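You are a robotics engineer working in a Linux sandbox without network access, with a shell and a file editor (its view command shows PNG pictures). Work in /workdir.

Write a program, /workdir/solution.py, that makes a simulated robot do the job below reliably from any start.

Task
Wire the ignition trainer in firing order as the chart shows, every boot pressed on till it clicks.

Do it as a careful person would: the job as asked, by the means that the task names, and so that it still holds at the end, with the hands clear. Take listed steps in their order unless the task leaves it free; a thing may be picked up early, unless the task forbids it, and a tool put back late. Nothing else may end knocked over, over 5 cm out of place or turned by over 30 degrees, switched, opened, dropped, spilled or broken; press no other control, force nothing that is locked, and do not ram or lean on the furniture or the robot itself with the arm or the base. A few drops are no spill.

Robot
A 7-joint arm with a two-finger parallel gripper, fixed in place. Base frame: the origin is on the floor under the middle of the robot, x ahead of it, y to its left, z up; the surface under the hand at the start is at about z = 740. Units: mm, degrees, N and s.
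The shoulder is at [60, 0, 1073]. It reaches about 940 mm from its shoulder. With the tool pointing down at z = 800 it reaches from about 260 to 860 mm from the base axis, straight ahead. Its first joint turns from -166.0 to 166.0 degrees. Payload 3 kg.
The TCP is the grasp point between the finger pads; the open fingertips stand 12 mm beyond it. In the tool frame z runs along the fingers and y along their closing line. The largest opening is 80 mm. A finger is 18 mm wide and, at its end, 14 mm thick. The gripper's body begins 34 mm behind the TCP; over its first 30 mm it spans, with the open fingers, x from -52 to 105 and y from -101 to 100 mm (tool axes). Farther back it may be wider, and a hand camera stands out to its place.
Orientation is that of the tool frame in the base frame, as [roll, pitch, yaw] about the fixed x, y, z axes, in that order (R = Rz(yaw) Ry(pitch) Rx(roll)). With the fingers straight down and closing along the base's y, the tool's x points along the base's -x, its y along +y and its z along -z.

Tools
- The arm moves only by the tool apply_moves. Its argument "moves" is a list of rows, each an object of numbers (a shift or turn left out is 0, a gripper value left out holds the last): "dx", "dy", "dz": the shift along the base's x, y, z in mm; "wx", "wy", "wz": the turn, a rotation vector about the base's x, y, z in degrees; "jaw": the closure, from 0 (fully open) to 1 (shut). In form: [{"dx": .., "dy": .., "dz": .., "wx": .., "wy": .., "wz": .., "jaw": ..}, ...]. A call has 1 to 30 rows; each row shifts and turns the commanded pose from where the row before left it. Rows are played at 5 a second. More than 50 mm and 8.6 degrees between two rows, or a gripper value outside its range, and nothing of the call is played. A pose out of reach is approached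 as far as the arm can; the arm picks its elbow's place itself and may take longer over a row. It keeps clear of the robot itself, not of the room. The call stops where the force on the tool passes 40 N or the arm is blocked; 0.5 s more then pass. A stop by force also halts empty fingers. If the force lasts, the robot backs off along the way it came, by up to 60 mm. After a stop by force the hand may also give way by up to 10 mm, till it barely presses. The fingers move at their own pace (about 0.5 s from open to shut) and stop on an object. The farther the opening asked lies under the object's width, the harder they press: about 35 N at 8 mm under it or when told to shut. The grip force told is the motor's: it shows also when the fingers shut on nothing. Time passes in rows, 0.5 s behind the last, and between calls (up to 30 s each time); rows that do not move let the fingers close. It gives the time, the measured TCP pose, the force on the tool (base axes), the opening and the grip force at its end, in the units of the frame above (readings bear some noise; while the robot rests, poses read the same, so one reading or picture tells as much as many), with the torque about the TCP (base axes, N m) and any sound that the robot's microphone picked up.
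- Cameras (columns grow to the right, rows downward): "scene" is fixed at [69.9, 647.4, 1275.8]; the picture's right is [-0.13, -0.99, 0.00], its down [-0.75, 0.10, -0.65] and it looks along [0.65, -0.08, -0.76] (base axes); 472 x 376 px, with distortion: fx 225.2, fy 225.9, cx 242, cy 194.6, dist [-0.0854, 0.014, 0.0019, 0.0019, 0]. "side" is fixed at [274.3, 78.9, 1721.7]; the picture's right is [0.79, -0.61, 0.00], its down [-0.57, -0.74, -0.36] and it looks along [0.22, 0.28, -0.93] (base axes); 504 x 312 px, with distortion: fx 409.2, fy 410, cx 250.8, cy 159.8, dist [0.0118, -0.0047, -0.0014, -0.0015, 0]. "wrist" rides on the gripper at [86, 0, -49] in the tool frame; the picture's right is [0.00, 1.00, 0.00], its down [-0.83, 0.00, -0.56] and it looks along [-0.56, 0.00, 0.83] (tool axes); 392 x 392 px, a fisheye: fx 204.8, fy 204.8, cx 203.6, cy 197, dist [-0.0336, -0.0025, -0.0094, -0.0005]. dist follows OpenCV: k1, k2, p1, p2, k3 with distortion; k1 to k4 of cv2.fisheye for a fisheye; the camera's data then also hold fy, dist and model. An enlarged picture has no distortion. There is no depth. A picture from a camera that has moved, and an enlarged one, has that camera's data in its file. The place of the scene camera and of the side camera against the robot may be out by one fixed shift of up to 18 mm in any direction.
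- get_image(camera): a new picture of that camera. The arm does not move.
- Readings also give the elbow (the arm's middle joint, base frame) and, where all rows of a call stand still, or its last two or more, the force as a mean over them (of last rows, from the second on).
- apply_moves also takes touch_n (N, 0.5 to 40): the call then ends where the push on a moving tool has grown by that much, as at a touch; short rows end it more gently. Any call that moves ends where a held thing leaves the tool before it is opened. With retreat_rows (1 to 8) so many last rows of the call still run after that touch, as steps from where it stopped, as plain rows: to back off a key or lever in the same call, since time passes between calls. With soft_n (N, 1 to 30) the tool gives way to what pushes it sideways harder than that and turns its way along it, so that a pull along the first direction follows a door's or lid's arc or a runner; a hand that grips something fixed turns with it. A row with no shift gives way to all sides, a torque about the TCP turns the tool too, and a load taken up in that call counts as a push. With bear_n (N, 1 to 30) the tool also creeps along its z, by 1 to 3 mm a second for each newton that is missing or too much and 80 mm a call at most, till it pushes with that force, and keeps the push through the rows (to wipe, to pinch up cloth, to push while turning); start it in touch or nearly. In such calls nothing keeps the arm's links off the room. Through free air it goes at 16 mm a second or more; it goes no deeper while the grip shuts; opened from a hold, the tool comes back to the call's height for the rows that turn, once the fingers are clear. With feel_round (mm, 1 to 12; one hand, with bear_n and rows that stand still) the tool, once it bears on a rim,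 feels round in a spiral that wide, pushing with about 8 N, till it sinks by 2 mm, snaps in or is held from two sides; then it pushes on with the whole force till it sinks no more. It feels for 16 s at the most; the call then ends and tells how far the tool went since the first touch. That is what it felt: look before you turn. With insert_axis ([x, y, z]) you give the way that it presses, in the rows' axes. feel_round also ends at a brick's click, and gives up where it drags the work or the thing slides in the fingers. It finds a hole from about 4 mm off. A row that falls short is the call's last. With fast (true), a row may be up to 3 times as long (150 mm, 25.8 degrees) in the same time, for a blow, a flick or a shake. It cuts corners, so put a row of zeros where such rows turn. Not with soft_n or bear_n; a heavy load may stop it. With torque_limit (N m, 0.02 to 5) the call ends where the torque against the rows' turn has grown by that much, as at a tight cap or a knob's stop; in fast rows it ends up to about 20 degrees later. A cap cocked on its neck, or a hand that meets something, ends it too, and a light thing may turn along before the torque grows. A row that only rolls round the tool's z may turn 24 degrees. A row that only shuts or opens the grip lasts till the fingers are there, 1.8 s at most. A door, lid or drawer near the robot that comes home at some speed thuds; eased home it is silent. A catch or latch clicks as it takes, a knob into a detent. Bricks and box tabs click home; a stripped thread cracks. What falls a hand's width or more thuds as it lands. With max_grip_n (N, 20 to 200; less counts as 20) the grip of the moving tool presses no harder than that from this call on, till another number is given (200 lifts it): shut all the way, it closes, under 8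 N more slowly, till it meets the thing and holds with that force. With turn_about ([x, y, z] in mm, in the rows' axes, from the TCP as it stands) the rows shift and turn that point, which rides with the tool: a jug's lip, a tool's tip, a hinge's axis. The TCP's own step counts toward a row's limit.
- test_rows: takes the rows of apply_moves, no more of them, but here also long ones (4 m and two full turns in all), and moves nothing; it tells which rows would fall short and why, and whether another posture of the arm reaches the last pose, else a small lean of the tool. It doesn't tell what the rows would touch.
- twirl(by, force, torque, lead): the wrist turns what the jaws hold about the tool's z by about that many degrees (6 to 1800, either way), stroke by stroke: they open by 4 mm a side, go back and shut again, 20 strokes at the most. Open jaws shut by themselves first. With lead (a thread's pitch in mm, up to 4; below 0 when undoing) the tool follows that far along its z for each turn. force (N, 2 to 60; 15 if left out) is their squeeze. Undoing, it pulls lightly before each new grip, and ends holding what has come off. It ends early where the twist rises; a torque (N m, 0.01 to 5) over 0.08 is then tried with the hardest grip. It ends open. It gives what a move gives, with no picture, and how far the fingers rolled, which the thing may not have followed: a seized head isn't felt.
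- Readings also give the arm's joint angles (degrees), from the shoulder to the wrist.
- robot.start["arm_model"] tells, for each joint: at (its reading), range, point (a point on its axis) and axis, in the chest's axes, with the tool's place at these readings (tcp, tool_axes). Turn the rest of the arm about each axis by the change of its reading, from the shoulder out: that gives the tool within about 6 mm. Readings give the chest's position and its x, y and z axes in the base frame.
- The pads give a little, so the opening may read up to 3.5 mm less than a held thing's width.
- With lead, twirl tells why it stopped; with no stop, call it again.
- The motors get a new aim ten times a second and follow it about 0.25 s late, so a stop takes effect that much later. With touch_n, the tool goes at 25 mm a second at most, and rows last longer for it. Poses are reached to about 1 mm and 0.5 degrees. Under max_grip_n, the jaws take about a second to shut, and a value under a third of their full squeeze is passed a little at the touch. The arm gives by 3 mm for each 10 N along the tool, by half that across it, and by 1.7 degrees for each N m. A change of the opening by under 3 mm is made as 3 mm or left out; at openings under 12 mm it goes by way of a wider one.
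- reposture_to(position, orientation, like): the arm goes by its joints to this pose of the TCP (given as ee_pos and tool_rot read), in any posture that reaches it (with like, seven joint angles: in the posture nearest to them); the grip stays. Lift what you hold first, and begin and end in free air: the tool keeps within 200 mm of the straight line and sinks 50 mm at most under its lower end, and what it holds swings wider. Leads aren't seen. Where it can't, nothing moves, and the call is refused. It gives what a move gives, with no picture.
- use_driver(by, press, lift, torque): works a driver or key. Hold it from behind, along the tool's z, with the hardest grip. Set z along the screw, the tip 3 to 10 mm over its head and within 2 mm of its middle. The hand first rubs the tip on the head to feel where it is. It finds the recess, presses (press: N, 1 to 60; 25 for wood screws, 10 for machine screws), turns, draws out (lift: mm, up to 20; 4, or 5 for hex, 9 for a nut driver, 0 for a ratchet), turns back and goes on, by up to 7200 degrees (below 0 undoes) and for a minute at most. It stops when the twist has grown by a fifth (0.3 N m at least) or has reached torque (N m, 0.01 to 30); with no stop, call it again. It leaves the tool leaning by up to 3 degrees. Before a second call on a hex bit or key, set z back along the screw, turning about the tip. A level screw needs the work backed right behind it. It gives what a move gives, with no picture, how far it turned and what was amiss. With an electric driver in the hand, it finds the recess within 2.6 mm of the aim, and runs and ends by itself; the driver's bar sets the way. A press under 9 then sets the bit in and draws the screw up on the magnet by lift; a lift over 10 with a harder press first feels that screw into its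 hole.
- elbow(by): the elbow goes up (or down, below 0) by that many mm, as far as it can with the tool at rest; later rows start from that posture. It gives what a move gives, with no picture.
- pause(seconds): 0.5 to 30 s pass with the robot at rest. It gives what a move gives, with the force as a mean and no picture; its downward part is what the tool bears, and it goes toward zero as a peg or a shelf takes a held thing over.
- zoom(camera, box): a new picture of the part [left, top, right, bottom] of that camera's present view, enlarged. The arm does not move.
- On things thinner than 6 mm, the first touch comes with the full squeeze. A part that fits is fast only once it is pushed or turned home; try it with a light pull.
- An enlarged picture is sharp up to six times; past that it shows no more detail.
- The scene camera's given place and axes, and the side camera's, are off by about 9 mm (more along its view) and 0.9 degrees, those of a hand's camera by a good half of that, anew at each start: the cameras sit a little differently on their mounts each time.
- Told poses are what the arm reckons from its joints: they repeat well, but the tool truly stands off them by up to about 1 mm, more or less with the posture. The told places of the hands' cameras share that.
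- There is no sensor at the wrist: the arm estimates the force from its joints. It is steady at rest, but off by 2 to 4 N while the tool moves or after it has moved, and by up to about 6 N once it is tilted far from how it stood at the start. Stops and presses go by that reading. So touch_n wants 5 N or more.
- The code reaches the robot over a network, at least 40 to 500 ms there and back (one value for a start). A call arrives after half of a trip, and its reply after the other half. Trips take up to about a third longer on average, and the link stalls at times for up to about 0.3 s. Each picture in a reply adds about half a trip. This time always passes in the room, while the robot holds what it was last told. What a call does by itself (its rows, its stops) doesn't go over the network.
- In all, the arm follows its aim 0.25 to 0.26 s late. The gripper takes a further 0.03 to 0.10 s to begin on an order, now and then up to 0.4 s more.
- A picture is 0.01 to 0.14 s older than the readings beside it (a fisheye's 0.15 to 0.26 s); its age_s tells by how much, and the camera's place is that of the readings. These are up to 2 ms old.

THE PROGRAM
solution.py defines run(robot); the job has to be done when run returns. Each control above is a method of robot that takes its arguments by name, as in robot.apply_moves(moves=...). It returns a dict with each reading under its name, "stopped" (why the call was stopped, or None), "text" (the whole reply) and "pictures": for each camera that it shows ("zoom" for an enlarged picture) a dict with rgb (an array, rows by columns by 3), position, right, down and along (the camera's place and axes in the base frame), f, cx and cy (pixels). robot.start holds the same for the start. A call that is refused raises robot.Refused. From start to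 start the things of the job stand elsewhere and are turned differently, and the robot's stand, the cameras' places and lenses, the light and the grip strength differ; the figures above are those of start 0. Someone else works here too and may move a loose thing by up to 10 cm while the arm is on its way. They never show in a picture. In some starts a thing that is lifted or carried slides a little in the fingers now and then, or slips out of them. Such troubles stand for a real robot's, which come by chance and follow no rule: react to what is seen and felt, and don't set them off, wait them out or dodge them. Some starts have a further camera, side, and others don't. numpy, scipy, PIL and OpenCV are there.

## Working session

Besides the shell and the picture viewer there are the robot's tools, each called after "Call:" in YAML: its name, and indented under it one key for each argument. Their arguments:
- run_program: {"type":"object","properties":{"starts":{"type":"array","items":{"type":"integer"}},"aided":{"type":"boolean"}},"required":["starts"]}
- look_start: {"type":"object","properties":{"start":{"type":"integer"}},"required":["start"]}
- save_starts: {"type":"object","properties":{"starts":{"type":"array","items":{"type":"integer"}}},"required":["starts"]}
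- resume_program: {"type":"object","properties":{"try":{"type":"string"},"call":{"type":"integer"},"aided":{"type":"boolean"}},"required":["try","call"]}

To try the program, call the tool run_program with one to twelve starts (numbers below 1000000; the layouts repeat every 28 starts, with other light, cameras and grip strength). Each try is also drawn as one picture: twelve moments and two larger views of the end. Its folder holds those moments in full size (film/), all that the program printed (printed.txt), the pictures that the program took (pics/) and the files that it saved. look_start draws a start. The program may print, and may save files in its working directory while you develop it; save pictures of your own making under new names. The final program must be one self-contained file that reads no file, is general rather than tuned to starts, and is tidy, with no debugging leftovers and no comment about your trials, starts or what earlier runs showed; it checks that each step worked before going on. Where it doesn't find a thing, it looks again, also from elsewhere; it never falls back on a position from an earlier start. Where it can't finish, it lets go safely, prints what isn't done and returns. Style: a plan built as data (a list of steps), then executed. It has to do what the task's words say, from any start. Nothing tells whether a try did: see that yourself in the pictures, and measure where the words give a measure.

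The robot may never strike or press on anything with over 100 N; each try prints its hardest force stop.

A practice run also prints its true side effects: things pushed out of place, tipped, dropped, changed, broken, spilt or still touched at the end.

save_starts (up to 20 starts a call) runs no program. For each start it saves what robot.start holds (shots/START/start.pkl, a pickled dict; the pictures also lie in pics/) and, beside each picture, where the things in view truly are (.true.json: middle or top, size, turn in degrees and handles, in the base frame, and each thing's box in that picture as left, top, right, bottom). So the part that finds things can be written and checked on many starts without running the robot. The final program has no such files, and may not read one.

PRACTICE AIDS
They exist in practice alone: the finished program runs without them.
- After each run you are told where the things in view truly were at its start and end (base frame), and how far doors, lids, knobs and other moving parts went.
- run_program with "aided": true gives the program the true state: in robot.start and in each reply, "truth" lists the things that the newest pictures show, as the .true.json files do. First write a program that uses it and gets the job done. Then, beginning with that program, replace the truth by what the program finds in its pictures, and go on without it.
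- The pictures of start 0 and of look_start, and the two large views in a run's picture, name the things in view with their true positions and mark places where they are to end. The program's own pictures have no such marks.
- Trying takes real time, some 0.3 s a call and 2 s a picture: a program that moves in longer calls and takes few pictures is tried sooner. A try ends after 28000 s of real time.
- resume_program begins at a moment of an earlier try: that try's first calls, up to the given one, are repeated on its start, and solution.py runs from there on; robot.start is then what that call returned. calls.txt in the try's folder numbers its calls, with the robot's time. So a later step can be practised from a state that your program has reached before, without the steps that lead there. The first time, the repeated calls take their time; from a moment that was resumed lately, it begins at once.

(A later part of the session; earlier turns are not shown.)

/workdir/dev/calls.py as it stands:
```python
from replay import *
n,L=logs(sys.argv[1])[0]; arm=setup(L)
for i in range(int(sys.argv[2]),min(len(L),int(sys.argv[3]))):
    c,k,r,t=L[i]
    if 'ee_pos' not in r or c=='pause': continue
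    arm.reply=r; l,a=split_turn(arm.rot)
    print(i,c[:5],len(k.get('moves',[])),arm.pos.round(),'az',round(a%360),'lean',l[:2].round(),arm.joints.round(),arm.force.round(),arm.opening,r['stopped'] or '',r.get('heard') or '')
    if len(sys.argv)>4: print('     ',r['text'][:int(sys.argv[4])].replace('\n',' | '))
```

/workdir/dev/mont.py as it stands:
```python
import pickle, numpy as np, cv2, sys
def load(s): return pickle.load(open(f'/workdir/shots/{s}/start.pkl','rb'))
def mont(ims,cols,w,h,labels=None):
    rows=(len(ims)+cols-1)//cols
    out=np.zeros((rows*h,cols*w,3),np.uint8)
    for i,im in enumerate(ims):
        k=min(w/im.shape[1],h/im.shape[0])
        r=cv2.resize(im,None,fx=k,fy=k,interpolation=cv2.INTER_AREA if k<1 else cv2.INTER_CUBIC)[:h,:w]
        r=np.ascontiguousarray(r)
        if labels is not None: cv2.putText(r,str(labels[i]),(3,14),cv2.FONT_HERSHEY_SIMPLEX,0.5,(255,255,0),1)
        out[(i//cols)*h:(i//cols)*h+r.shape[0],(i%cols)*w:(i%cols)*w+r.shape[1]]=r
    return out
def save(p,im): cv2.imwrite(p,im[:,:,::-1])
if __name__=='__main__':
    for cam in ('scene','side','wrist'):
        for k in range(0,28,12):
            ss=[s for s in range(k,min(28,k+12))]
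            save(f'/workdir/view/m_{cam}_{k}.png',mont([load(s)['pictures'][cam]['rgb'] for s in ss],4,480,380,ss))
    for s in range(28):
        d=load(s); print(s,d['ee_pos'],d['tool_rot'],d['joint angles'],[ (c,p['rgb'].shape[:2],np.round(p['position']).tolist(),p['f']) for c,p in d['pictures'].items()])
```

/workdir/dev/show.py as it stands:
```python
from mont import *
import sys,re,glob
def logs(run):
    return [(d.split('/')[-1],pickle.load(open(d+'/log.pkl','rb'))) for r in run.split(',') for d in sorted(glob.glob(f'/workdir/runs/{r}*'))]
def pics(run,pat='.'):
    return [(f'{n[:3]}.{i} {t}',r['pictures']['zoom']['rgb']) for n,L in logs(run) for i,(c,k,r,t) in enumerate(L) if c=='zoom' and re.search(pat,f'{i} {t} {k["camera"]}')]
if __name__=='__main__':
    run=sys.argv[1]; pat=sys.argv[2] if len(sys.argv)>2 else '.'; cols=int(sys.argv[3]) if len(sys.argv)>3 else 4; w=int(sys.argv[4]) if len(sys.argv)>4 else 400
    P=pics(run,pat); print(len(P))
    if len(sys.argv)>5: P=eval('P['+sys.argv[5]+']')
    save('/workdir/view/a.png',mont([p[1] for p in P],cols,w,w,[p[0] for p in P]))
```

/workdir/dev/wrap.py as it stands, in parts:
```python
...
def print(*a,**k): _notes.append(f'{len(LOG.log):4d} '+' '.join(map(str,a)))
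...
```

View /workdir/view/a.png

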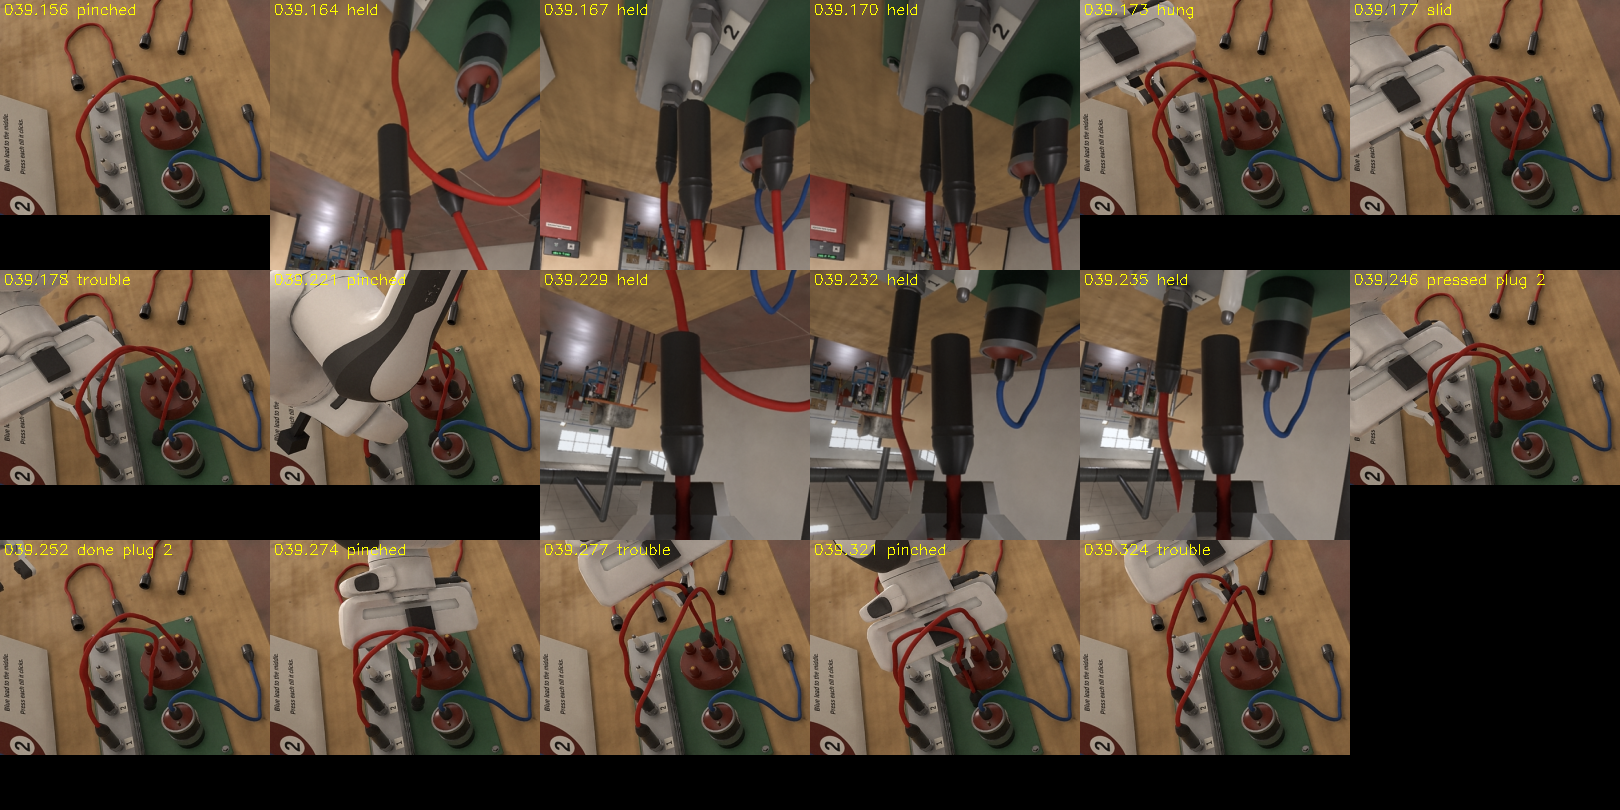

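```bash
cd /workdir; sed -n '/STEP tower 3/,/STEP middle/p' runs/039_start250019/notes.txt | grep -v -E 'reposture|inspect' | cut -c1-150; echo; grep -B12 -A1 '300 setback' runs/039_start777777/notes.txt | cut -c1-170;  python dev/calls.py 039_start777777 296 300; cat > dev/t36.py <<'E'
import glob,pickle,re
for d in sorted(glob.glob('/workdir/runs/03[2-9]_*')):
    try: L=pickle.load(open(d+'/log.pkl','rb'))
    except Exception: continue
    N=[l for l in open(d+'/notes.txt')]
    for i,(c,k,r,t) in enumerate(L):
        if t=='hung':
            before=[l for l in N if re.match(r'\s*\d+\s+held',l) and int(l.split()[0])<=i+1][-1]
            after=[l for l in N if l.split()[0].isdigit() and int(l.split()[0])>i+1][0]
            step=[l for l in N if 'STEP' in l and int(l.split()[0])<=i][-1].split('STEP')[1].strip()
            print(d[-14:],step,before.strip()[:60],'->',after.strip()[:75])
E
python dev/t36.py
```

```text
 301 STEP tower 3
 317   arch [69. 68. 56.] 319 0.93 off 5.0 0.59
 317   grasp [74. 63. 75.] side [ 0.96  0.22 -0.15] y [ 0.17 -0.94 -0.31] 20.0 45 24 (7, 1, 62, 47, 130) 41
 322   pinched 5.5 [-0.7  0.2 -0.6] [0.5 0.  1.3]
 323   azimuth 358
 327   held [ 3.4 -0.6 22.1] [0.64 0.01 0.77] 0.65 [-41.9  27.5 128.3] 5
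 327   azimuth 358
 330   held [ 3.4 -0.6 22.3] [0.65 0.   0.76] 0.58 [-26.8  27.3 116.8] 1
 333   held [ 3.3 -0.3 21.9] [ 0.63 -0.01  0.77] 0.59 [-25.6  26.  106.4] 1
 335     4.9 [1.  1.8 4.9] 5.5 
 336     7.0 [0.4 1.5 7. ] 5.5 
 337     9.0 [ 0.6  0.7 10.3] 5.5 
 338     10.5 [ 1.   0.5 13.2] 5.5 
 339     12.6 [ 2.4  1.  15.6] 5.5 
 340     14.7 [ 2.2  1.3 18.5] 5.5 
 341     16.1 [ 3.3  1.1 22.4] 5.5 
 342     16.5 [ 3.8  0.9 25.6] 5.5 
 343     16.9 [ 3.  -0.2 29.1] 5.5 
 344     17.0 [ 2.6 -0.3 31.5] 5.5 
 345     17.4 [ 3.5 -0.6 36.7] 5.5 
 346   missed
 349   held [ 5.1 -0.5 15.2] [0.43 0.06 0.9 ] 0.43 [-27.4  26.8  88.2] 15
 356   held [11.7 -0.6  2.3] [ 0.54 -0.04  0.84] 0.43 [-26.4  26.8  88.4] 8
 357     7.0 [ 8.   0.4 -1.1] 5.8 
 358     7.8 [6.3 0.  6.6] 5.8 
 359     8.3 [ 5.6 -1.2 12.4] 5.8 
 360     8.9 [ 2.9 -0.2 20.5] 5.8 
 361     9.9 [ 1.2 -1.2 26.3] 5.8 
 362     10.5 [ 0.1 -0.9 28. ] 5.8 
 363     12.0 [-2.  -0.9 30.1] 5.8 
 364     13.0 [-1.3 -1.3 30.3] 5.8 snap
 371 STEP middle tower

 279   held [13.4 -0.2 19.3] [0.8  0.08 0.6 ] 0.55 [ 14.2 114.7 103.4] 11
 281     10.3 [ 3.4 -0.8  1.2] 5.3 
 282     12.6 [ 3.2 -1.   2.3] 5.3 
 283     14.6 [ 2.8 -0.5  5.1] 5.3 
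 284     16.0 [ 2.4 -1.4  8.8] 5.3 
 285     19.2 [ 3.1 -0.3  8.8] 5.3 
 286     20.6 [ 1.7 -0.1 10.6] 5.3 
 287     21.5 [ 2.   0.  13.3] 5.3 
 288     22.8 [ 2.7 -0.3 18.1] 5.3 
 289     24.1 [ 2.5 -1.  19.7] 5.3 
 290     28.8 [ 2.3 -0.2 19. ] 5.3 snap
 298 STEP tower 3
 300 setback: the arm did not get there (out of reach)
 319   inspect plug 1 [0.7 1.  1.  1. ] -0.5
296 apply 6 [ 61.  96. 341.] az 22 lean [-5. 59.] [  -0.   60.   29.   38.   28.  115. -130.] [3. 0. 1.] 26.4  
298 apply 1 [ 60.  96. 341.] az 22 lean [-4. 59.] [  -0.   60.   29.   38.   28.  115. -130.] [3. 0. 1.] 79.8  
299 apply 8 [ 82. 103. 340.] az 27 lean [-5. 40.] [   6.   63.   26.   23.   13.  117. -135.] [ 2. -1.  0.] 79.8  Traceback (most recent call last):
  File "/workdir/dev/t36.py", line 9, in <module>
    after=[l for l in N if l.split()[0].isdigit() and int(l.split()[0])>i+1][0]
                           ~~~~~~~~~^^^
IndexError: list index out of range
```

```bash
cd /workdir; sed -i 's/and int(l.split()\[0\])>i+1\]\[0\]/and int(l.split()[0])>i+1][:1]/; s/after.strip()\[:75\]/"".join(after).strip()[:75]/; s/for l in N if l.split()\[0\].isdigit()/for l in N if l.split() and l.split()[0].isdigit()/' dev/t36.py; python dev/t36.py; python dev/calls.py 039_start250019 333 347 | cut -c1-120;  python dev/show.py 039_start250019,037_start48,037_start42,037_start43 '^(3[3-9][0-9]) (missed|hung|slid|pressed tower 3)' 4 400
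```

```text
uns/032_start0 tower 1 109   held [ 64.4 -10.3  70.4] [ 0.77 -0.16  0.61] 0.66 [-25 -> 118   held [11.1 -0.1 12.6] [ 0.81 -0.17  0.57] 0.55 [-26.3 -27.2  92.7] 4
uns/032_start0 tower 2 211   held [49.8 -0.5 64.5] [ 0.78 -0.02  0.62] 0.52 [ 26.6  -> 220   held [ 9.7 -0.1 14.3] [ 0.84 -0.01  0.55] 0.6 [ 25.9 -26.8  92.4] 6
uns/033_start0 tower 1 117   held [55.9 -9.9 68.9] [ 0.76 -0.14  0.63] 0.65 [-25.9  -> 126   held [ 9.4 -0.2 13.8] [ 0.81 -0.13  0.57] 0.54 [-26.4 -27.2  92.7] 5
uns/033_start0 tower 2 231   held [53.1  0.3 61.2] [ 0.77 -0.    0.63] 0.54 [ 24.7  -> 240   held [11.2 -0.4 14.2] [0.8 0.  0.6] 0.62 [ 26.2 -26.6  92. ] 4
uns/033_start0 tower 3 345   held [ 7.7 -0.5 27. ] [0.71 0.   0.7 ] 0.66 [-26.7  26 -> 354   held [13.9 -0.3 10.2] [ 0.71 -0.    0.7 ] 0.65 [-24.9  26.5  92. ] 2
uns/033_start0 middle tower 410   held [12.6 -0.6 24.2] [ 0.84 -0.02  0.54] 0.57 [ -1.1  -> 419   held [ 0.2  0.7 19.9] [ 0.88 -0.05  0.48] 0.37 [-13.4  -2.1 106.2] 7
uns/034_start0 tower 1 113   held [ 63.7 -10.9  73.4] [ 0.77 -0.16  0.62] 0.65 [-26 -> 122   held [ 9.9 -0.9 11.8] [ 0.78 -0.11  0.61] 0.51 [-26.7 -28.1  93.3] 2
uns/034_start0 tower 2 218   held [56.5 -2.6 70.3] [ 0.78 -0.06  0.62] 0.54 [ 26.1  -> 227   held [12.  -0.5 10.4] [ 0.78 -0.03  0.62] 0.59 [ 27.  -26.1  92.5] 2
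uns/035_start1 tower 1 114   held [65.1 -9.8 74.1] [ 0.7  -0.17  0.69] 0.6 [-26.4 - -> 123   held [ 9.3 -1.3 14.3] [ 0.76 -0.15  0.63] 0.53 [-26.5 -27.7  92.8] 4
uns/035_start1 tower 2 219   held [51.9  2.9 62.7] [0.76 0.01 0.65] 0.48 [ 26.9 -26 -> 228   held [10.3 -0.2 12.3] [0.78 0.01 0.63] 0.44 [ 25.6 -25.5  92.7] 4
uns/035_start2 tower 1 112   held [61.9 -9.3 65.4] [ 0.73 -0.15  0.66] 0.65 [-26.7  -> 121   held [11.8 -0.4 12.1] [ 0.78 -0.18  0.6 ] 0.6 [-25.8 -26.9  92.1] 4
uns/035_start2 tower 2 216   held [51.6 -2.2 67.3] [ 0.77 -0.04  0.63] 0.52 [ 25.6  -> 225   held [ 9.8 -0.4 14.5] [ 0.84 -0.02  0.55] 0.56 [ 26.  -26.7  92.5] 7
uns/035_start2 tower 3 324   held [ 7.8  0.  23.5] [ 0.62 -0.01  0.78] 0.61 [-26.   -> 333   held [12.5 -0.3 10.2] [ 0.61 -0.02  0.79] 0.59 [-26.2  26.7  92. ] 5
uns/035_start3 tower 1 112   held [54.7 -2.  66. ] [ 0.75 -0.06  0.66] 0.59 [-26.5  -> 121   held [10.1 -0.3 14. ] [ 0.82 -0.02  0.57] 0.51 [-25.6 -26.6  93. ] 6
uns/035_start3 tower 2 216   held [49.8 -0.8 66.3] [ 0.77 -0.01  0.64] 0.5 [ 26.6 - -> 225   held [11.3 -0.4 13.7] [ 0.79 -0.03  0.61] 0.57 [ 25.8 -25.8  92. ] 5
uns/035_start3 tower 3 324   held [10.2 -0.  24.9] [ 0.61 -0.02  0.79] 0.58 [-25.7  -> 333   held [11.3 -0.3 12.9] [ 0.62 -0.01  0.78] 0.55 [-26.4  26.2  92.2] 1
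uns/035_start5 tower 1 113   held [57.6 -4.8 69.7] [ 0.76 -0.09  0.65] 0.65 [-26.6  -> 122   held [ 9.3 -0.2 12.5] [ 0.81 -0.07  0.58] 0.49 [-25.3 -26.9  93. ] 6
uns/035_start5 tower 2 218   held [53.5  0.2 65.1] [ 0.76 -0.01  0.65] 0.52 [ 26.2  -> 227   held [10.1 -0.2 13.3] [ 0.84 -0.02  0.54] 0.51 [ 27.2 -25.7  92.9] 8
uns/035_start5 tower 3 326   held [12.4  0.1 28.6] [ 0.61 -0.03  0.79] 0.59 [-24.8  -> 335   held [11.  -0.3 13.4] [0.67 0.01 0.74] 0.59 [-25.2  25.9  92.1] 2
uns/035_start7 tower 1 113   held [47.8  3.  59.8] [0.78 0.02 0.63] 0.64 [-26.9 -26 -> 122   held [11.9  0.1 11.3] [ 0.86 -0.    0.51] 0.44 [-23.8 -24.1  92.2] 8
uns/035_start7 tower 2 220   held [32.1  3.5 60.7] [0.77 0.08 0.63] 0.51 [ 25.8 -26 -> 229   held [ 7.4  0.  18.7] [0.88 0.1  0.46] 0.46 [ 25.9 -26.5  92. ] 14
uns/035_start7 middle tower 374   held [19.5 -0.  29.5] [ 0.85 -0.    0.53] 0.55 [  0.8  -> 383   held [ 9.2 -0.   6.2] [0.87 0.   0.49] 0.32 [ -0.1   1.2 105.8] 3
ns/036_start10 tower 1 116   held [54.2  0.  65.9] [ 0.79 -0.03  0.61] 0.63 [-25.5  -> 125   held [ 9.3  0.5 13.7] [ 0.85 -0.01  0.53] 0.51 [-26.  -27.3  92.9] 7
ns/036_start10 tower 2 243   held [50.3 -0.8 66.1] [ 0.78 -0.02  0.63] 0.52 [ 25.4  -> 252   held [ 9.9  0.3 13.3] [ 0.82 -0.04  0.57] 0.58 [ 25.9 -26.6  92.5] 6
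ns/036_start11 tower 1 117   held [ 59.6 -10.4  71.2] [ 0.75 -0.16  0.64] 0.63 [-25 -> 126   held [10.5  0.1 13.6] [ 0.81 -0.14  0.57] 0.54 [-26.  -27.4  92.7] 5
ns/036_start11 tower 2 232   held [ 60.4 -10.2  70.3] [ 0.77 -0.14  0.62] 0.51 [ 26 -> 241   held [11.2  0.1 12.6] [ 0.8  -0.16  0.58] 0.54 [ 25.4 -26.3  91.8] 5
ns/036_start12 tower 1 112   held [60.1 -1.6 63. ] [ 0.81 -0.05  0.58] 0.61 [-25.5  -> 121   held [10.7 -0.2 13.1] [ 0.85 -0.06  0.53] 0.45 [-26.8 -26.7  91.9] 5
ns/036_start12 tower 2 259   held [ 68.9 -11.5  72.9] [ 0.79 -0.12  0.59] 0.41 [ 25 -> 268   held [13.5 -0.2 12.4] [ 0.77 -0.11  0.63] 0.32 [ 28.5 -27.1  89.9] 2
ns/036_start12 tower 2 289   held [31.2  0.4  7.8] [ 0.96 -0.02  0.29] 0.55 [ 25.3  -> 298   held [16.4  0.1  8.1] [0.98 0.   0.21] 0.39 [ 28.7 -25.1  91.2] 8
ns/036_start16 tower 1 113   held [51.7  1.7 62.4] [ 0.78 -0.    0.63] 0.58 [-25.9  -> 122   held [ 8.6 -0.2 15.4] [0.83 0.04 0.55] 0.45 [-26.7 -26.8  92.4] 7
ns/036_start16 tower 2 215   held [39.8 -0.7 48.8] [ 0.8 -0.   0.6] 0.43 [ 26.3 -26 -> 224   held [10.5  0.  13.1] [0.81 0.01 0.59] 0.43 [ 25.5 -25.9  92.1] 4
ns/036_start16 tower 3 324   held [ 5.4  0.1 24.8] [ 0.59 -0.02  0.81] 0.52 [-25.8  -> 333   held [13.   0.  10.4] [ 0.59 -0.02  0.81] 0.5 [-26.1  26.1  92.4] 5
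ns/036_start17 tower 1 113   held [ 60.5 -10.3  71. ] [ 0.76 -0.15  0.63] 0.64 [-25 -> 122   held [10.8 -0.6 11.8] [ 0.78 -0.15  0.6 ] 0.54 [-26.2 -27.4  92.9] 3
ns/036_start17 tower 2 216   held [ 63.1 -11.1  72.2] [ 0.77 -0.14  0.62] 0.51 [ 26 -> 225   held [10.7 -0.2 12.6] [ 0.83 -0.15  0.55] 0.56 [ 25.8 -26.   93. ] 6
ns/036_start17 tower 3 321   held [ 7.9 -0.5 24.2] [ 0.66 -0.02  0.75] 0.6 [-26.1   -> 330   held [11.2 -1.1 12.2] [ 0.68 -0.01  0.74] 0.56 [-25.5  26.7  92.1] 0
ns/036_start21 tower 1 111   held [66.5 -9.2 70.4] [ 0.78 -0.16  0.61] 0.65 [-25.8  -> 120   held [ 8.9  0.1 11.6] [ 0.75 -0.12  0.65] 0.5 [-29.  -30.6  93.7] 3
ns/036_start21 tower 2 214   held [52.8 -9.2 72.1] [ 0.76 -0.12  0.63] 0.56 [ 26.5  -> 223   held [10.1  0.8 13. ] [ 0.83 -0.14  0.55] 0.55 [ 26.1 -27.   93. ] 7
ns/036_start22 tower 1 113   held [60.1 -8.8 70.1] [ 0.73 -0.16  0.66] 0.61 [-25.9  -> 122   held [10.4  0.  12.1] [ 0.76 -0.15  0.64] 0.47 [-26.  -27.7  92.9] 2
ns/036_start22 tower 2 219   held [45.8  2.5 60.5] [0.82 0.06 0.58] 0.48 [ 24.8 -26 -> 228   held [ 8.3  0.1 15.3] [0.88 0.06 0.47] 0.47 [ 26.6 -26.6  92.8] 11
ns/036_start22 tower 3 325   held [ 8.6 -0.1 24.3] [ 0.63 -0.01  0.77] 0.57 [-25.8  -> 334   held [11.6  0.3  9.3] [ 0.62 -0.02  0.78] 0.49 [-25.8  25.8  92.4] 3
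uns/036_start9 tower 1 114   held [ 63.7 -10.1  73.2] [ 0.74 -0.16  0.65] 0.61 [-24 -> 123   held [10.4 -0.2 12.9] [ 0.77 -0.18  0.61] 0.53 [-25.7 -27.1  93. ] 5
uns/036_start9 tower 2 219   held [49.7  2.2 61.3] [0.81 0.03 0.59] 0.5 [ 26.9 -26. -> 228   held [10.9 -0.4 12.1] [0.82 0.08 0.57] 0.54 [ 26.1 -26.5  92.6] 5
ns/037_start32 tower 1 116   held [50.5 -3.6 67.1] [ 0.77 -0.06  0.63] 0.67 [-25.8  -> 125   held [ 7.8 -0.1 17.8] [ 0.89 -0.06  0.46] 0.55 [-26.6 -27.5  92.1] 13
ns/037_start32 tower 2 224   held [52.7  0.9 63.6] [0.78 0.02 0.63] 0.52 [ 25.9 -26 -> 233   held [11.  -0.2 12.4] [0.82 0.03 0.58] 0.56 [ 26.6 -26.4  92.4] 5
ns/037_start34 tower 1 115   held [71.3  1.  78. ] [ 0.74 -0.07  0.67] 0.64 [-26.2  -> 124   held [10.9  0.1 13.7] [ 0.79 -0.03  0.62] 0.54 [-26.1 -26.7  92.1] 5
ns/037_start34 tower 2 226   held [32.7 -0.6 41.8] [0.8  0.01 0.6 ] 0.59 [ 25.9 -25 -> 235   held [10.3  0.3 13.8] [0.82 0.02 0.57] 0.57 [ 25.6 -26.7  92.2] 5
ns/037_start36 tower 1 117   held [55.1  1.4 63. ] [0.82 0.   0.57] 0.68 [-26.2 -24 -> 126   held [ 9.9  0.1 13.1] [0.84 0.03 0.54] 0.46 [-26.7 -27.3  93. ] 5
ns/037_start36 tower 2 224   held [48.3  1.7 62.2] [0.8  0.03 0.6 ] 0.54 [ 26.2 -25 -> 233   held [10.4 -0.2 13.4] [0.84 0.05 0.53] 0.51 [ 25.4 -26.8  92.5] 6
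ns/037_start40 tower 1 115   held [45.9  1.9 63.1] [0.76 0.   0.65] 0.64 [-26.6 -25 -> 124   held [ 8.2 -0.5 15.9] [0.87 0.04 0.5 ] 0.5 [-25.9 -26.3  92.2] 11
ns/037_start40 tower 2 223   held [59.  -8.5 70.2] [ 0.75 -0.12  0.65] 0.49 [ 26.3  -> 232   held [11.9 -0.2 11.4] [ 0.8  -0.11  0.59] 0.53 [ 26.3 -26.4  92.3] 4
ns/037_start41 tower 1 116   held [ 63.7 -10.5  73. ] [ 0.74 -0.16  0.65] 0.62 [-25 -> 125   held [10.2  0.1 12. ] [ 0.81 -0.16  0.56] 0.53 [-24.8 -27.1  93.3] 6
ns/037_start41 tower 2 225   held [54.6  2.5 60.9] [0.79 0.02 0.61] 0.51 [ 25.8 -25 -> 234   held [12.9  0.2 10.8] [0.8  0.04 0.6 ] 0.52 [ 26.3 -26.5  91.8] 2
ns/037_start42 tower 1 116   held [ 66.1 -10.3  69.3] [ 0.76 -0.17  0.63] 0.59 [-25 -> 125   held [ 9.9 -0.2 13.2] [ 0.81 -0.13  0.58] 0.49 [-26.5 -28.1  93.4] 4
ns/037_start42 tower 2 222   held [51.   2.1 65.7] [0.77 0.03 0.63] 0.46 [ 25.7 -26 -> 231   held [10.1 -0.4 11.4] [0.81 0.03 0.59] 0.46 [ 26.4 -25.9  93.4] 4
ns/037_start43 tower 1 117   held [56.7 -4.5 68.5] [ 0.74 -0.1   0.67] 0.59 [-25.3  -> 126   held [10.  -0.3 11.9] [ 0.75 -0.12  0.66] 0.46 [-26.8 -26.8  93. ] 3
ns/037_start43 tower 2 225   held [50.1  1.6 59.7] [0.8  0.02 0.61] 0.45 [ 26.  -26 -> 234   held [ 9.9 -0.1 13.2] [0.86 0.06 0.5 ] 0.37 [ 25.3 -26.4  92.8] 7
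ns/037_start46 tower 1 118   held [47.2  2.4 59.3] [0.8  0.02 0.6 ] 0.65 [-26.2 -25 -> 127   held [10.  -0.6 13.9] [0.85 0.04 0.52] 0.49 [-26.1 -26.3  92.5] 7
ns/037_start46 tower 2 226   held [52.6  1.4 66. ] [ 0.79 -0.01  0.62] 0.51 [ 25.4  -> 235   held [11.  -0.5 12.4] [0.82 0.02 0.57] 0.57 [ 26.  -26.5  92.9] 5
ns/037_start46 tower 3 335   held [ 9.  -0.6 23.3] [ 0.66 -0.01  0.75] 0.58 [-25.5  -> 344   held [11.2 -0.4 12.7] [ 0.68 -0.01  0.73] 0.6 [-25.8  25.9  91.9] 1
ns/037_start47 tower 1 116   held [57.1 -1.9 68.5] [ 0.76 -0.07  0.64] 0.61 [-26.1  -> 125   held [10.4 -0.2 12.9] [ 0.83 -0.02  0.56] 0.48 [-24.8 -27.2  92.9] 7
ns/037_start47 tower 2 224   held [55.8  1.6 61.1] [0.79 0.   0.62] 0.51 [ 27.4 -25 -> 233   held [10.2 -0.5 12.8] [0.84 0.03 0.54] 0.48 [ 25.5 -27.   92.6] 6
ns/037_start48 tower 1 115   held [ 65.3 -11.4  71.1] [ 0.74 -0.15  0.65] 0.6 [-26. -> 124   held [ 8.8 -1.2 14.9] [ 0.8  -0.15  0.58] 0.57 [-25.6 -27.1  92.7] 7
ns/037_start48 tower 2 225   held [53.3 -3.5 65.9] [ 0.7  -0.06  0.71] 0.51 [ 26.5  -> 234   held [ 9.2 -0.2 15.3] [ 0.82 -0.07  0.57] 0.55 [ 26.8 -26.2  91.9] 9
ns/037_start48 middle tower 393   held [23.3 -0.7 34.9] [ 0.85 -0.01  0.53] 0.52 [  0.3  -> 402   held [ 8.3 -0.2 15.2] [0.89 0.02 0.45] 0.41 [ -1.9   0.6 104.2] 10
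ns/037_start51 tower 1 117   held [49.5  0.5 67.3] [ 0.78 -0.03  0.63] 0.62 [-26.6  -> 126   held [ 9.2 -0.4 14.1] [ 0.84 -0.    0.54] 0.5 [-25.9 -26.3  92.6] 8
ns/037_start51 tower 2 337   held [50.  -0.1 65.2] [0.78 0.01 0.63] 0.52 [ 26.2 -26 -> 346   held [10.7 -0.5 13.7] [ 0.79 -0.01  0.62] 0.58 [ 24.9 -26.1  91.8] 3
ns/037_start52 tower 1 116   held [53.6  2.6 59.7] [0.79 0.   0.62] 0.6 [-25.1 -26. -> 125   held [ 8.9 -0.4 13.9] [0.85 0.02 0.53] 0.45 [-25.9 -26.6  92.8] 7
ns/037_start52 tower 2 224   held [55.8  0.2 63.8] [ 0.77 -0.03  0.64] 0.48 [ 25.9  -> 233   held [ 9.7 -0.5 12.2] [0.8  0.01 0.61] 0.46 [ 26.6 -27.5  93.5] 4
ns/037_start52 tower 3 333   held [15.1 -0.2 27. ] [ 0.64 -0.04  0.77] 0.58 [-25.6  -> 342   held [12.2 -0.4 13.3] [ 0.64 -0.03  0.77] 0.55 [-26.5  26.5  91.5] 2
ns/038_start53 tower 1 119   held [59.8  1.2 56.6] [ 0.84 -0.02  0.54] 0.61 [-26.4  -> 128   held [10.1  0.2 14.1] [ 0.85 -0.02  0.52] 0.52 [-26.1 -26.4  92.6] 7
ns/038_start53 tower 2 290   held [49.3 -0.4 66.9] [ 0.76 -0.03  0.65] 0.52 [ 26.3  -> 299   held [ 9.8 -0.1 15. ] [ 0.85 -0.02  0.52] 0.56 [ 27.1 -26.1  92.6] 9
ns/038_start54 tower 1 249   held [53.1  1.1 61.5] [ 0.75 -0.01  0.67] 0.55 [-26.3  -> 258   held [11.9 -0.1 10.4] [0.76 0.03 0.65] 0.43 [-25.4 -26.   92.6] 2
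ns/038_start54 tower 2 376   held [42.1  1.6 36.2] [0.79 0.06 0.62] 0.46 [ 25.5 -25 -> 385   held [12.4 -0.4 10.5] [0.77 0.07 0.64] 0.58 [ 26.3 -26.5  92.2] 1
ns/038_start55 tower 1 116   held [48.4  3.  59.5] [0.8  0.02 0.6 ] 0.6 [-26.7 -26. -> 125   held [ 9.6 -0.3 13.6] [0.87 0.05 0.49] 0.41 [-26.4 -27.   92.7] 7
ns/038_start55 tower 2 274   held [29.7  1.4 41.7] [0.71 0.07 0.7 ] 0.5 [ 25.  -25. -> 283   held [10.9 -0.4 12.7] [0.75 0.08 0.65] 0.5 [ 27.2 -25.4  92.8] 3
ns/038_start55 tower 3 389   held [16.8 -0.4 27.2] [ 0.64 -0.04  0.77] 0.58 [-25.4  -> 398   held [14.8  0.2  8.4] [ 0.63 -0.01  0.78] 0.57 [-25.8  26.   92.2] 5
ns/038_start56 tower 1 117   held [71.4  0.9 79.1] [ 0.74 -0.07  0.67] 0.58 [-26.1  -> 126   held [10.8 -0.8 12.7] [ 0.8  -0.06  0.6 ] 0.42 [-25.7 -26.4  92.3] 5
ns/038_start56 tower 2 288   held [46.1  2.2 60.3] [0.8  0.03 0.61] 0.46 [ 25.7 -26 -> 297   held [ 9.3 -0.8 14. ] [0.84 0.07 0.54] 0.44 [ 25.1 -26.6  92.6] 7
ns/038_start57 tower 1 116   held [65.  -9.7 67.4] [ 0.74 -0.18  0.65] 0.57 [-24.5  -> 125   held [ 9.8 -1.3 14.6] [ 0.81 -0.16  0.56] 0.55 [-26.8 -27.   92. ] 6
ns/038_start57 tower 2 225   held [52.   2.1 64.4] [0.77 0.03 0.64] 0.5 [ 27.3 -26. -> 234   held [10.3 -0.3 12.5] [0.83 0.04 0.56] 0.49 [ 26.3 -26.1  92.8] 6
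ns/038_start57 tower 3 396   held [14.8 -0.  25.3] [ 0.66 -0.04  0.75] 0.6 [-26.7   -> 405   held [11.5 -0.2  9.5] [ 0.66 -0.03  0.75] 0.54 [-25.5  26.2  92.4] 0
ns/038_start58 tower 1 115   held [ 64.6 -10.2  67.2] [ 0.76 -0.15  0.64] 0.62 [-26 -> 124   held [10.  -0.8 14.7] [ 0.81 -0.13  0.57] 0.53 [-26.2 -27.2  92.5] 6
ns/038_start59 tower 2 331   held [52.5 -2.9 66.7] [ 0.76 -0.05  0.65] 0.51 [ 25.8  -> 340   held [ 8.2 -0.  14.7] [ 0.81 -0.03  0.58] 0.52 [ 26.6 -27.6  93.2] 7
ns/038_start61 tower 1 115   held [45.3  1.9 61.5] [0.77 0.01 0.63] 0.62 [-25.7 -25 -> 124   held [ 8.7  0.2 16.1] [0.86 0.04 0.5 ] 0.49 [-26.1 -27.9  92.8] 10
ns/038_start61 plug 2 269   held [ 5.7  0.5 23.8] [0.23 0.06 0.97] 0.59 [-54.8 115 -> 278   held [12.3  4.4 18.9] [0.27 0.27 0.92] 0.63 [-55.7 113.3  79.6] 6
ns/038_start61 tower 2 458   held [47.4  3.  58.2] [0.75 0.02 0.66] 0.49 [ 26.6 -26 -> 465 trouble: the cable slipped out
ns/038_start61 tower 3 626   held [16.2  0.4 29.4] [ 0.64 -0.04  0.77] 0.55 [-26.3  -> 635   held [12.6  0.5  8.7] [ 0.62 -0.02  0.79] 0.56 [-26.5  26.1  92.1] 4
39_start100003 tower 1 118   held [54.7 -2.5 70.8] [ 0.77 -0.06  0.64] 0.59 [-25.8  -> 127   held [10.5 -0.4 12.5] [ 0.78 -0.07  0.62] 0.48 [-26.5 -26.7  92.3] 2
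39_start100003 tower 2 226   held [45.1 -4.2 72.3] [ 0.8  -0.02  0.61] 0.47 [ 26.4  -> 235   held [ 9.7  0.1 12.4] [ 0.8  -0.03  0.6 ] 0.49 [ 25.8 -26.3  92.5] 3
/039_start1004 tower 1 116   held [42.7  2.7 64.6] [0.79 0.   0.62] 0.56 [-25.8 -25 -> 125   held [ 8.9  0.4 16.9] [0.87 0.07 0.49] 0.46 [-25.9 -27.4  92.2] 11
/039_start1004 tower 2 225   held [50.9 -0.5 68.4] [ 0.79 -0.02  0.62] 0.45 [ 26.5  -> 234   held [10.7  0.2 15.5] [ 0.84 -0.04  0.55] 0.47 [ 25.9 -26.5  92. ] 6
039_start12345 tower 1 115   held [48.1  2.7 60.4] [0.81 0.02 0.59] 0.67 [-25.7 -26 -> 124   held [ 9.9  0.5 15.1] [0.87 0.04 0.48] 0.55 [-25.4 -27.2  92.2] 9
039_start12345 plug 2 171   held [51.2 -9.  60.9] [ 0.84 -0.04  0.54] 0.62 [-57.4  -> 178 trouble: the cable slipped out
/039_start2022 tower 1 116   held [ 60.1 -10.1  71.7] [ 0.75 -0.16  0.64] 0.61 [-26 -> 125   held [ 9.4 -0.2 12.9] [ 0.78 -0.18  0.6 ] 0.49 [-25.6 -27.3  93.1] 5
/039_start2022 tower 2 225   held [57.2 -1.  65.4] [ 0.78 -0.02  0.63] 0.49 [ 26.4  -> 234   held [12.4  0.1 11.8] [ 0.81 -0.03  0.59] 0.54 [ 26.  -26.   92.2] 3
39_start250019 tower 1 115   held [48.2  2.3 60.4] [0.78 0.01 0.63] 0.63 [-26.1 -25 -> 124   held [ 8.8 -0.5 14.7] [0.85 0.02 0.53] 0.5 [-26.5 -27.   92.9] 7
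39_start250019 tower 2 224   held [45.4 -0.6 68. ] [ 0.75 -0.03  0.66] 0.54 [ 25.6  -> 233   held [10.  -0.2 13.4] [0.81 0.   0.59] 0.51 [ 26.9 -26.4  92.7] 6
39_start250019 tower 3 349   held [ 5.1 -0.5 15.2] [0.43 0.06 0.9 ] 0.43 [-27.4  26 -> 356   held [11.7 -0.6  2.3] [ 0.54 -0.04  0.84] 0.43 [-26.4  26.8  88.4] 8
/039_start3456 tower 1 116   held [ 57.4 -10.1  70.5] [ 0.75 -0.15  0.65] 0.67 [-25 -> 125   held [ 9.6 -0.3 14.3] [ 0.78 -0.15  0.61] 0.53 [-27.5 -27.5  92.5] 4
/039_start3456 tower 2 223   held [57.3 -4.5 69.7] [ 0.75 -0.08  0.66] 0.54 [ 26.3  -> 232   held [11.2 -0.4 12.8] [ 0.81 -0.06  0.59] 0.55 [ 26.7 -26.8  92.5] 5
/039_start3456 tower 3 330   held [34.9  0.5 34.5] [0.65 0.02 0.76] 0.6 [-25.7  25. -> 339   held [10.8  0.1 13.1] [0.68 0.03 0.74] 0.59 [-25.9  25.8  92.5] 1
39_start500032 tower 1 116   held [50.1 -0.5 66.3] [ 0.75 -0.04  0.66] 0.64 [-25.7  -> 125   held [11.  -0.2 13.6] [ 0.79 -0.01  0.61] 0.55 [-25.2 -26.4  92. ] 5
39_start500032 tower 2 225   held [53.2 -4.6 67.7] [ 0.78 -0.06  0.62] 0.52 [ 25.6  -> 234   held [10.4 -0.1 13.6] [ 0.83 -0.05  0.56] 0.58 [ 25.8 -26.3  91.9] 6
39_start500032 tower 3 334   held [ 7.5 -0.3 24.9] [ 0.63 -0.01  0.78] 0.61 [-26.5  -> 343   held [11.3 -0.6 12.1] [ 0.63 -0.02  0.78] 0.6 [-26.1  26.5  92.2] 2
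039_start54321 tower 1 117   held [53.3  1.3 64.4] [ 0.76 -0.01  0.65] 0.63 [-26.8  -> 126   held [ 9.7 -0.5 14.2] [0.82 0.02 0.57] 0.53 [-25.8 -26.5  92.8] 8
039_start54321 tower 2 224   held [55.1  0.3 61.2] [ 0.77 -0.01  0.63] 0.52 [ 25.9  -> 233   held [11.9 -0.5 10.9] [ 0.78 -0.02  0.63] 0.53 [ 26.  -26.4  92.2] 2
ns/039_start61 tower 1 117   held [47.6  2.  62.4] [0.78 0.   0.62] 0.62 [-26.2 -26 -> 126   held [ 6.8 -0.1 16.5] [0.86 0.04 0.52] 0.51 [-26.6 -27.7  92.7] 10
ns/039_start61 tower 2 226   held [51.1  1.9 63.1] [0.78 0.02 0.63] 0.49 [ 26.3 -25 -> 235   held [ 9.8 -0.1 14. ] [ 0.83 -0.    0.56] 0.55 [ 25.8 -26.1  92.7] 6
ns/039_start61 tower 3 338   held [15.3 -0.2 24.7] [ 0.6  -0.04  0.8 ] 0.57 [-25.8  -> 347   held [10.5  0.1 11.4] [ 0.65 -0.07  0.75] 0.54 [-25.8  26.1  92. ] 2
/039_start7777 tower 1 116   held [57.  -4.9 68.9] [ 0.71 -0.1   0.7 ] 0.63 [-25.5  -> 125   held [10.4  0.1 13.1] [ 0.75 -0.09  0.65] 0.53 [-26.8 -27.8  92.6] 1
/039_start7777 tower 2 225   held [54.9  1.2 63.8] [ 0.76 -0.02  0.65] 0.52 [ 25.1  -> 234   held [12.5  0.4 11.6] [ 0.81 -0.02  0.59] 0.58 [ 27.8 -25.9  91.9] 4
/039_start7777 tower 3 333   held [ 8.1  0.3 23.4] [ 0.64 -0.03  0.77] 0.6 [-25.6   -> 342   held [12.3  0.5  9.2] [ 0.61 -0.02  0.79] 0.58 [-25.8  25.6  92.4] 3
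39_start777777 tower 1 115   held [52.9 -7.6 72.6] [ 0.76 -0.12  0.64] 0.64 [-25.7  -> 124   held [ 8.6 -0.5 14.4] [ 0.81 -0.08  0.58] 0.56 [-27.4 -28.2  93.3] 6
39_start777777 tower 2 222   held [ 62.2 -11.1  72.8] [ 0.77 -0.14  0.62] 0.51 [ 26 -> 231   held [ 8.9 -0.5 13.2] [ 0.82 -0.14  0.55] 0.55 [ 26.1 -27.4  92.8] 6
39_start777777 tower 3 351   held [35.4  1.2 39.4] [0.65 0.04 0.76] 0.6 [-25.7  25. -> 360   held [11.9 -0.2 12.7] [0.66 0.03 0.75] 0.67 [-25.6  25.8  92. ] 1
39_start999998 tower 1 117   held [55.5  1.8 62.6] [ 0.79 -0.01  0.61] 0.63 [-26.1  -> 126   held [ 8.9  0.  14.6] [ 0.84 -0.    0.54] 0.53 [-25.7 -26.2  92.3] 8
39_start999998 tower 2 225   held [33.7 -0.4 46.5] [ 0.8  -0.01  0.6 ] 0.59 [ 25.7  -> 234   held [10.1 -0.2 13.9] [0.86 0.02 0.51] 0.57 [ 25.8 -26.6  92. ] 8
333 apply 3 [-15.  24. 155.] az 358 lean [ 2. 40.] [  28.   10.    4.  136.   50.   55. -138.] [2. 1. 2.] 5.5  
334 apply 6 [-14.  26. 147.] az 358 lean [ 2. 40.] [  28.   11.    4.  136.   50.   54. -139.] [1. 2. 5.] 5.5  
335 apply 4 [-14.  26. 145.] az 358 lean [ 2. 40.] [  28.   12.    4.  136.   50.   54. -139.] [0. 1. 7.] 5.5  
336 apply 4 [-13.  27. 143.] az 358 lean [ 2. 40.] [  28.   12.    4.  136.   50.   54. -140.] [ 1.  1. 10.] 5.5  
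337 apply 4 [-13.  27. 141.] az 358 lean [ 2. 40.] [  28.   12.    4.  136.   50.   54. -140.] [ 1.  0. 13.] 5.5  
338 apply 4 [-13.  27. 139.] az 358 lean [ 2. 40.] [  28.   12.    4.  136.   51.   53. -140.] [ 2.  1. 16.] 5.5  
339 apply 4 [-12.  27. 137.] az 358 lean [ 2. 40.] [  28.   13.    4.  136.   51.   53. -140.] [ 2.  1. 18.] 5.5  
340 apply 4 [-11.  28. 135.] az 358 lean [ 2. 40.] [  31.   13.    1.  135.   52.   53. -141.] [ 3.  1. 22.] 5.5  
341 apply 4 [-11.  28. 135.] az 358 lean [ 2. 40.] [  31.   13.    1.  135.   52.   53. -141.] [ 4.  1. 26.] 5.5  
342 apply 4 [-11.  29. 135.] az 358 lean [ 2. 40.] [  31.   13.    1.  135.   52.   53. -141.] [ 3. -0. 29.] 5.5  
343 apply 4 [-11.  29. 135.] az 358 lean [ 2. 40.] [  31.   13.    1.  135.   52.   53. -141.] [ 3. -0. 31.] 5.5  
344 apply 4 [-11.  29. 134.] az 358 lean [ 2. 40.] [  31.   13.    1.  135.   52.   53. -141.] [ 3. -1. 37.] 5.5  
345 apply 2 [-12.  27. 138.] az 358 lean [ 2. 40.] [  31.   13.    1.  135.   51.   54. -141.] [ 5.  1. 10.] 5.5  
10
```

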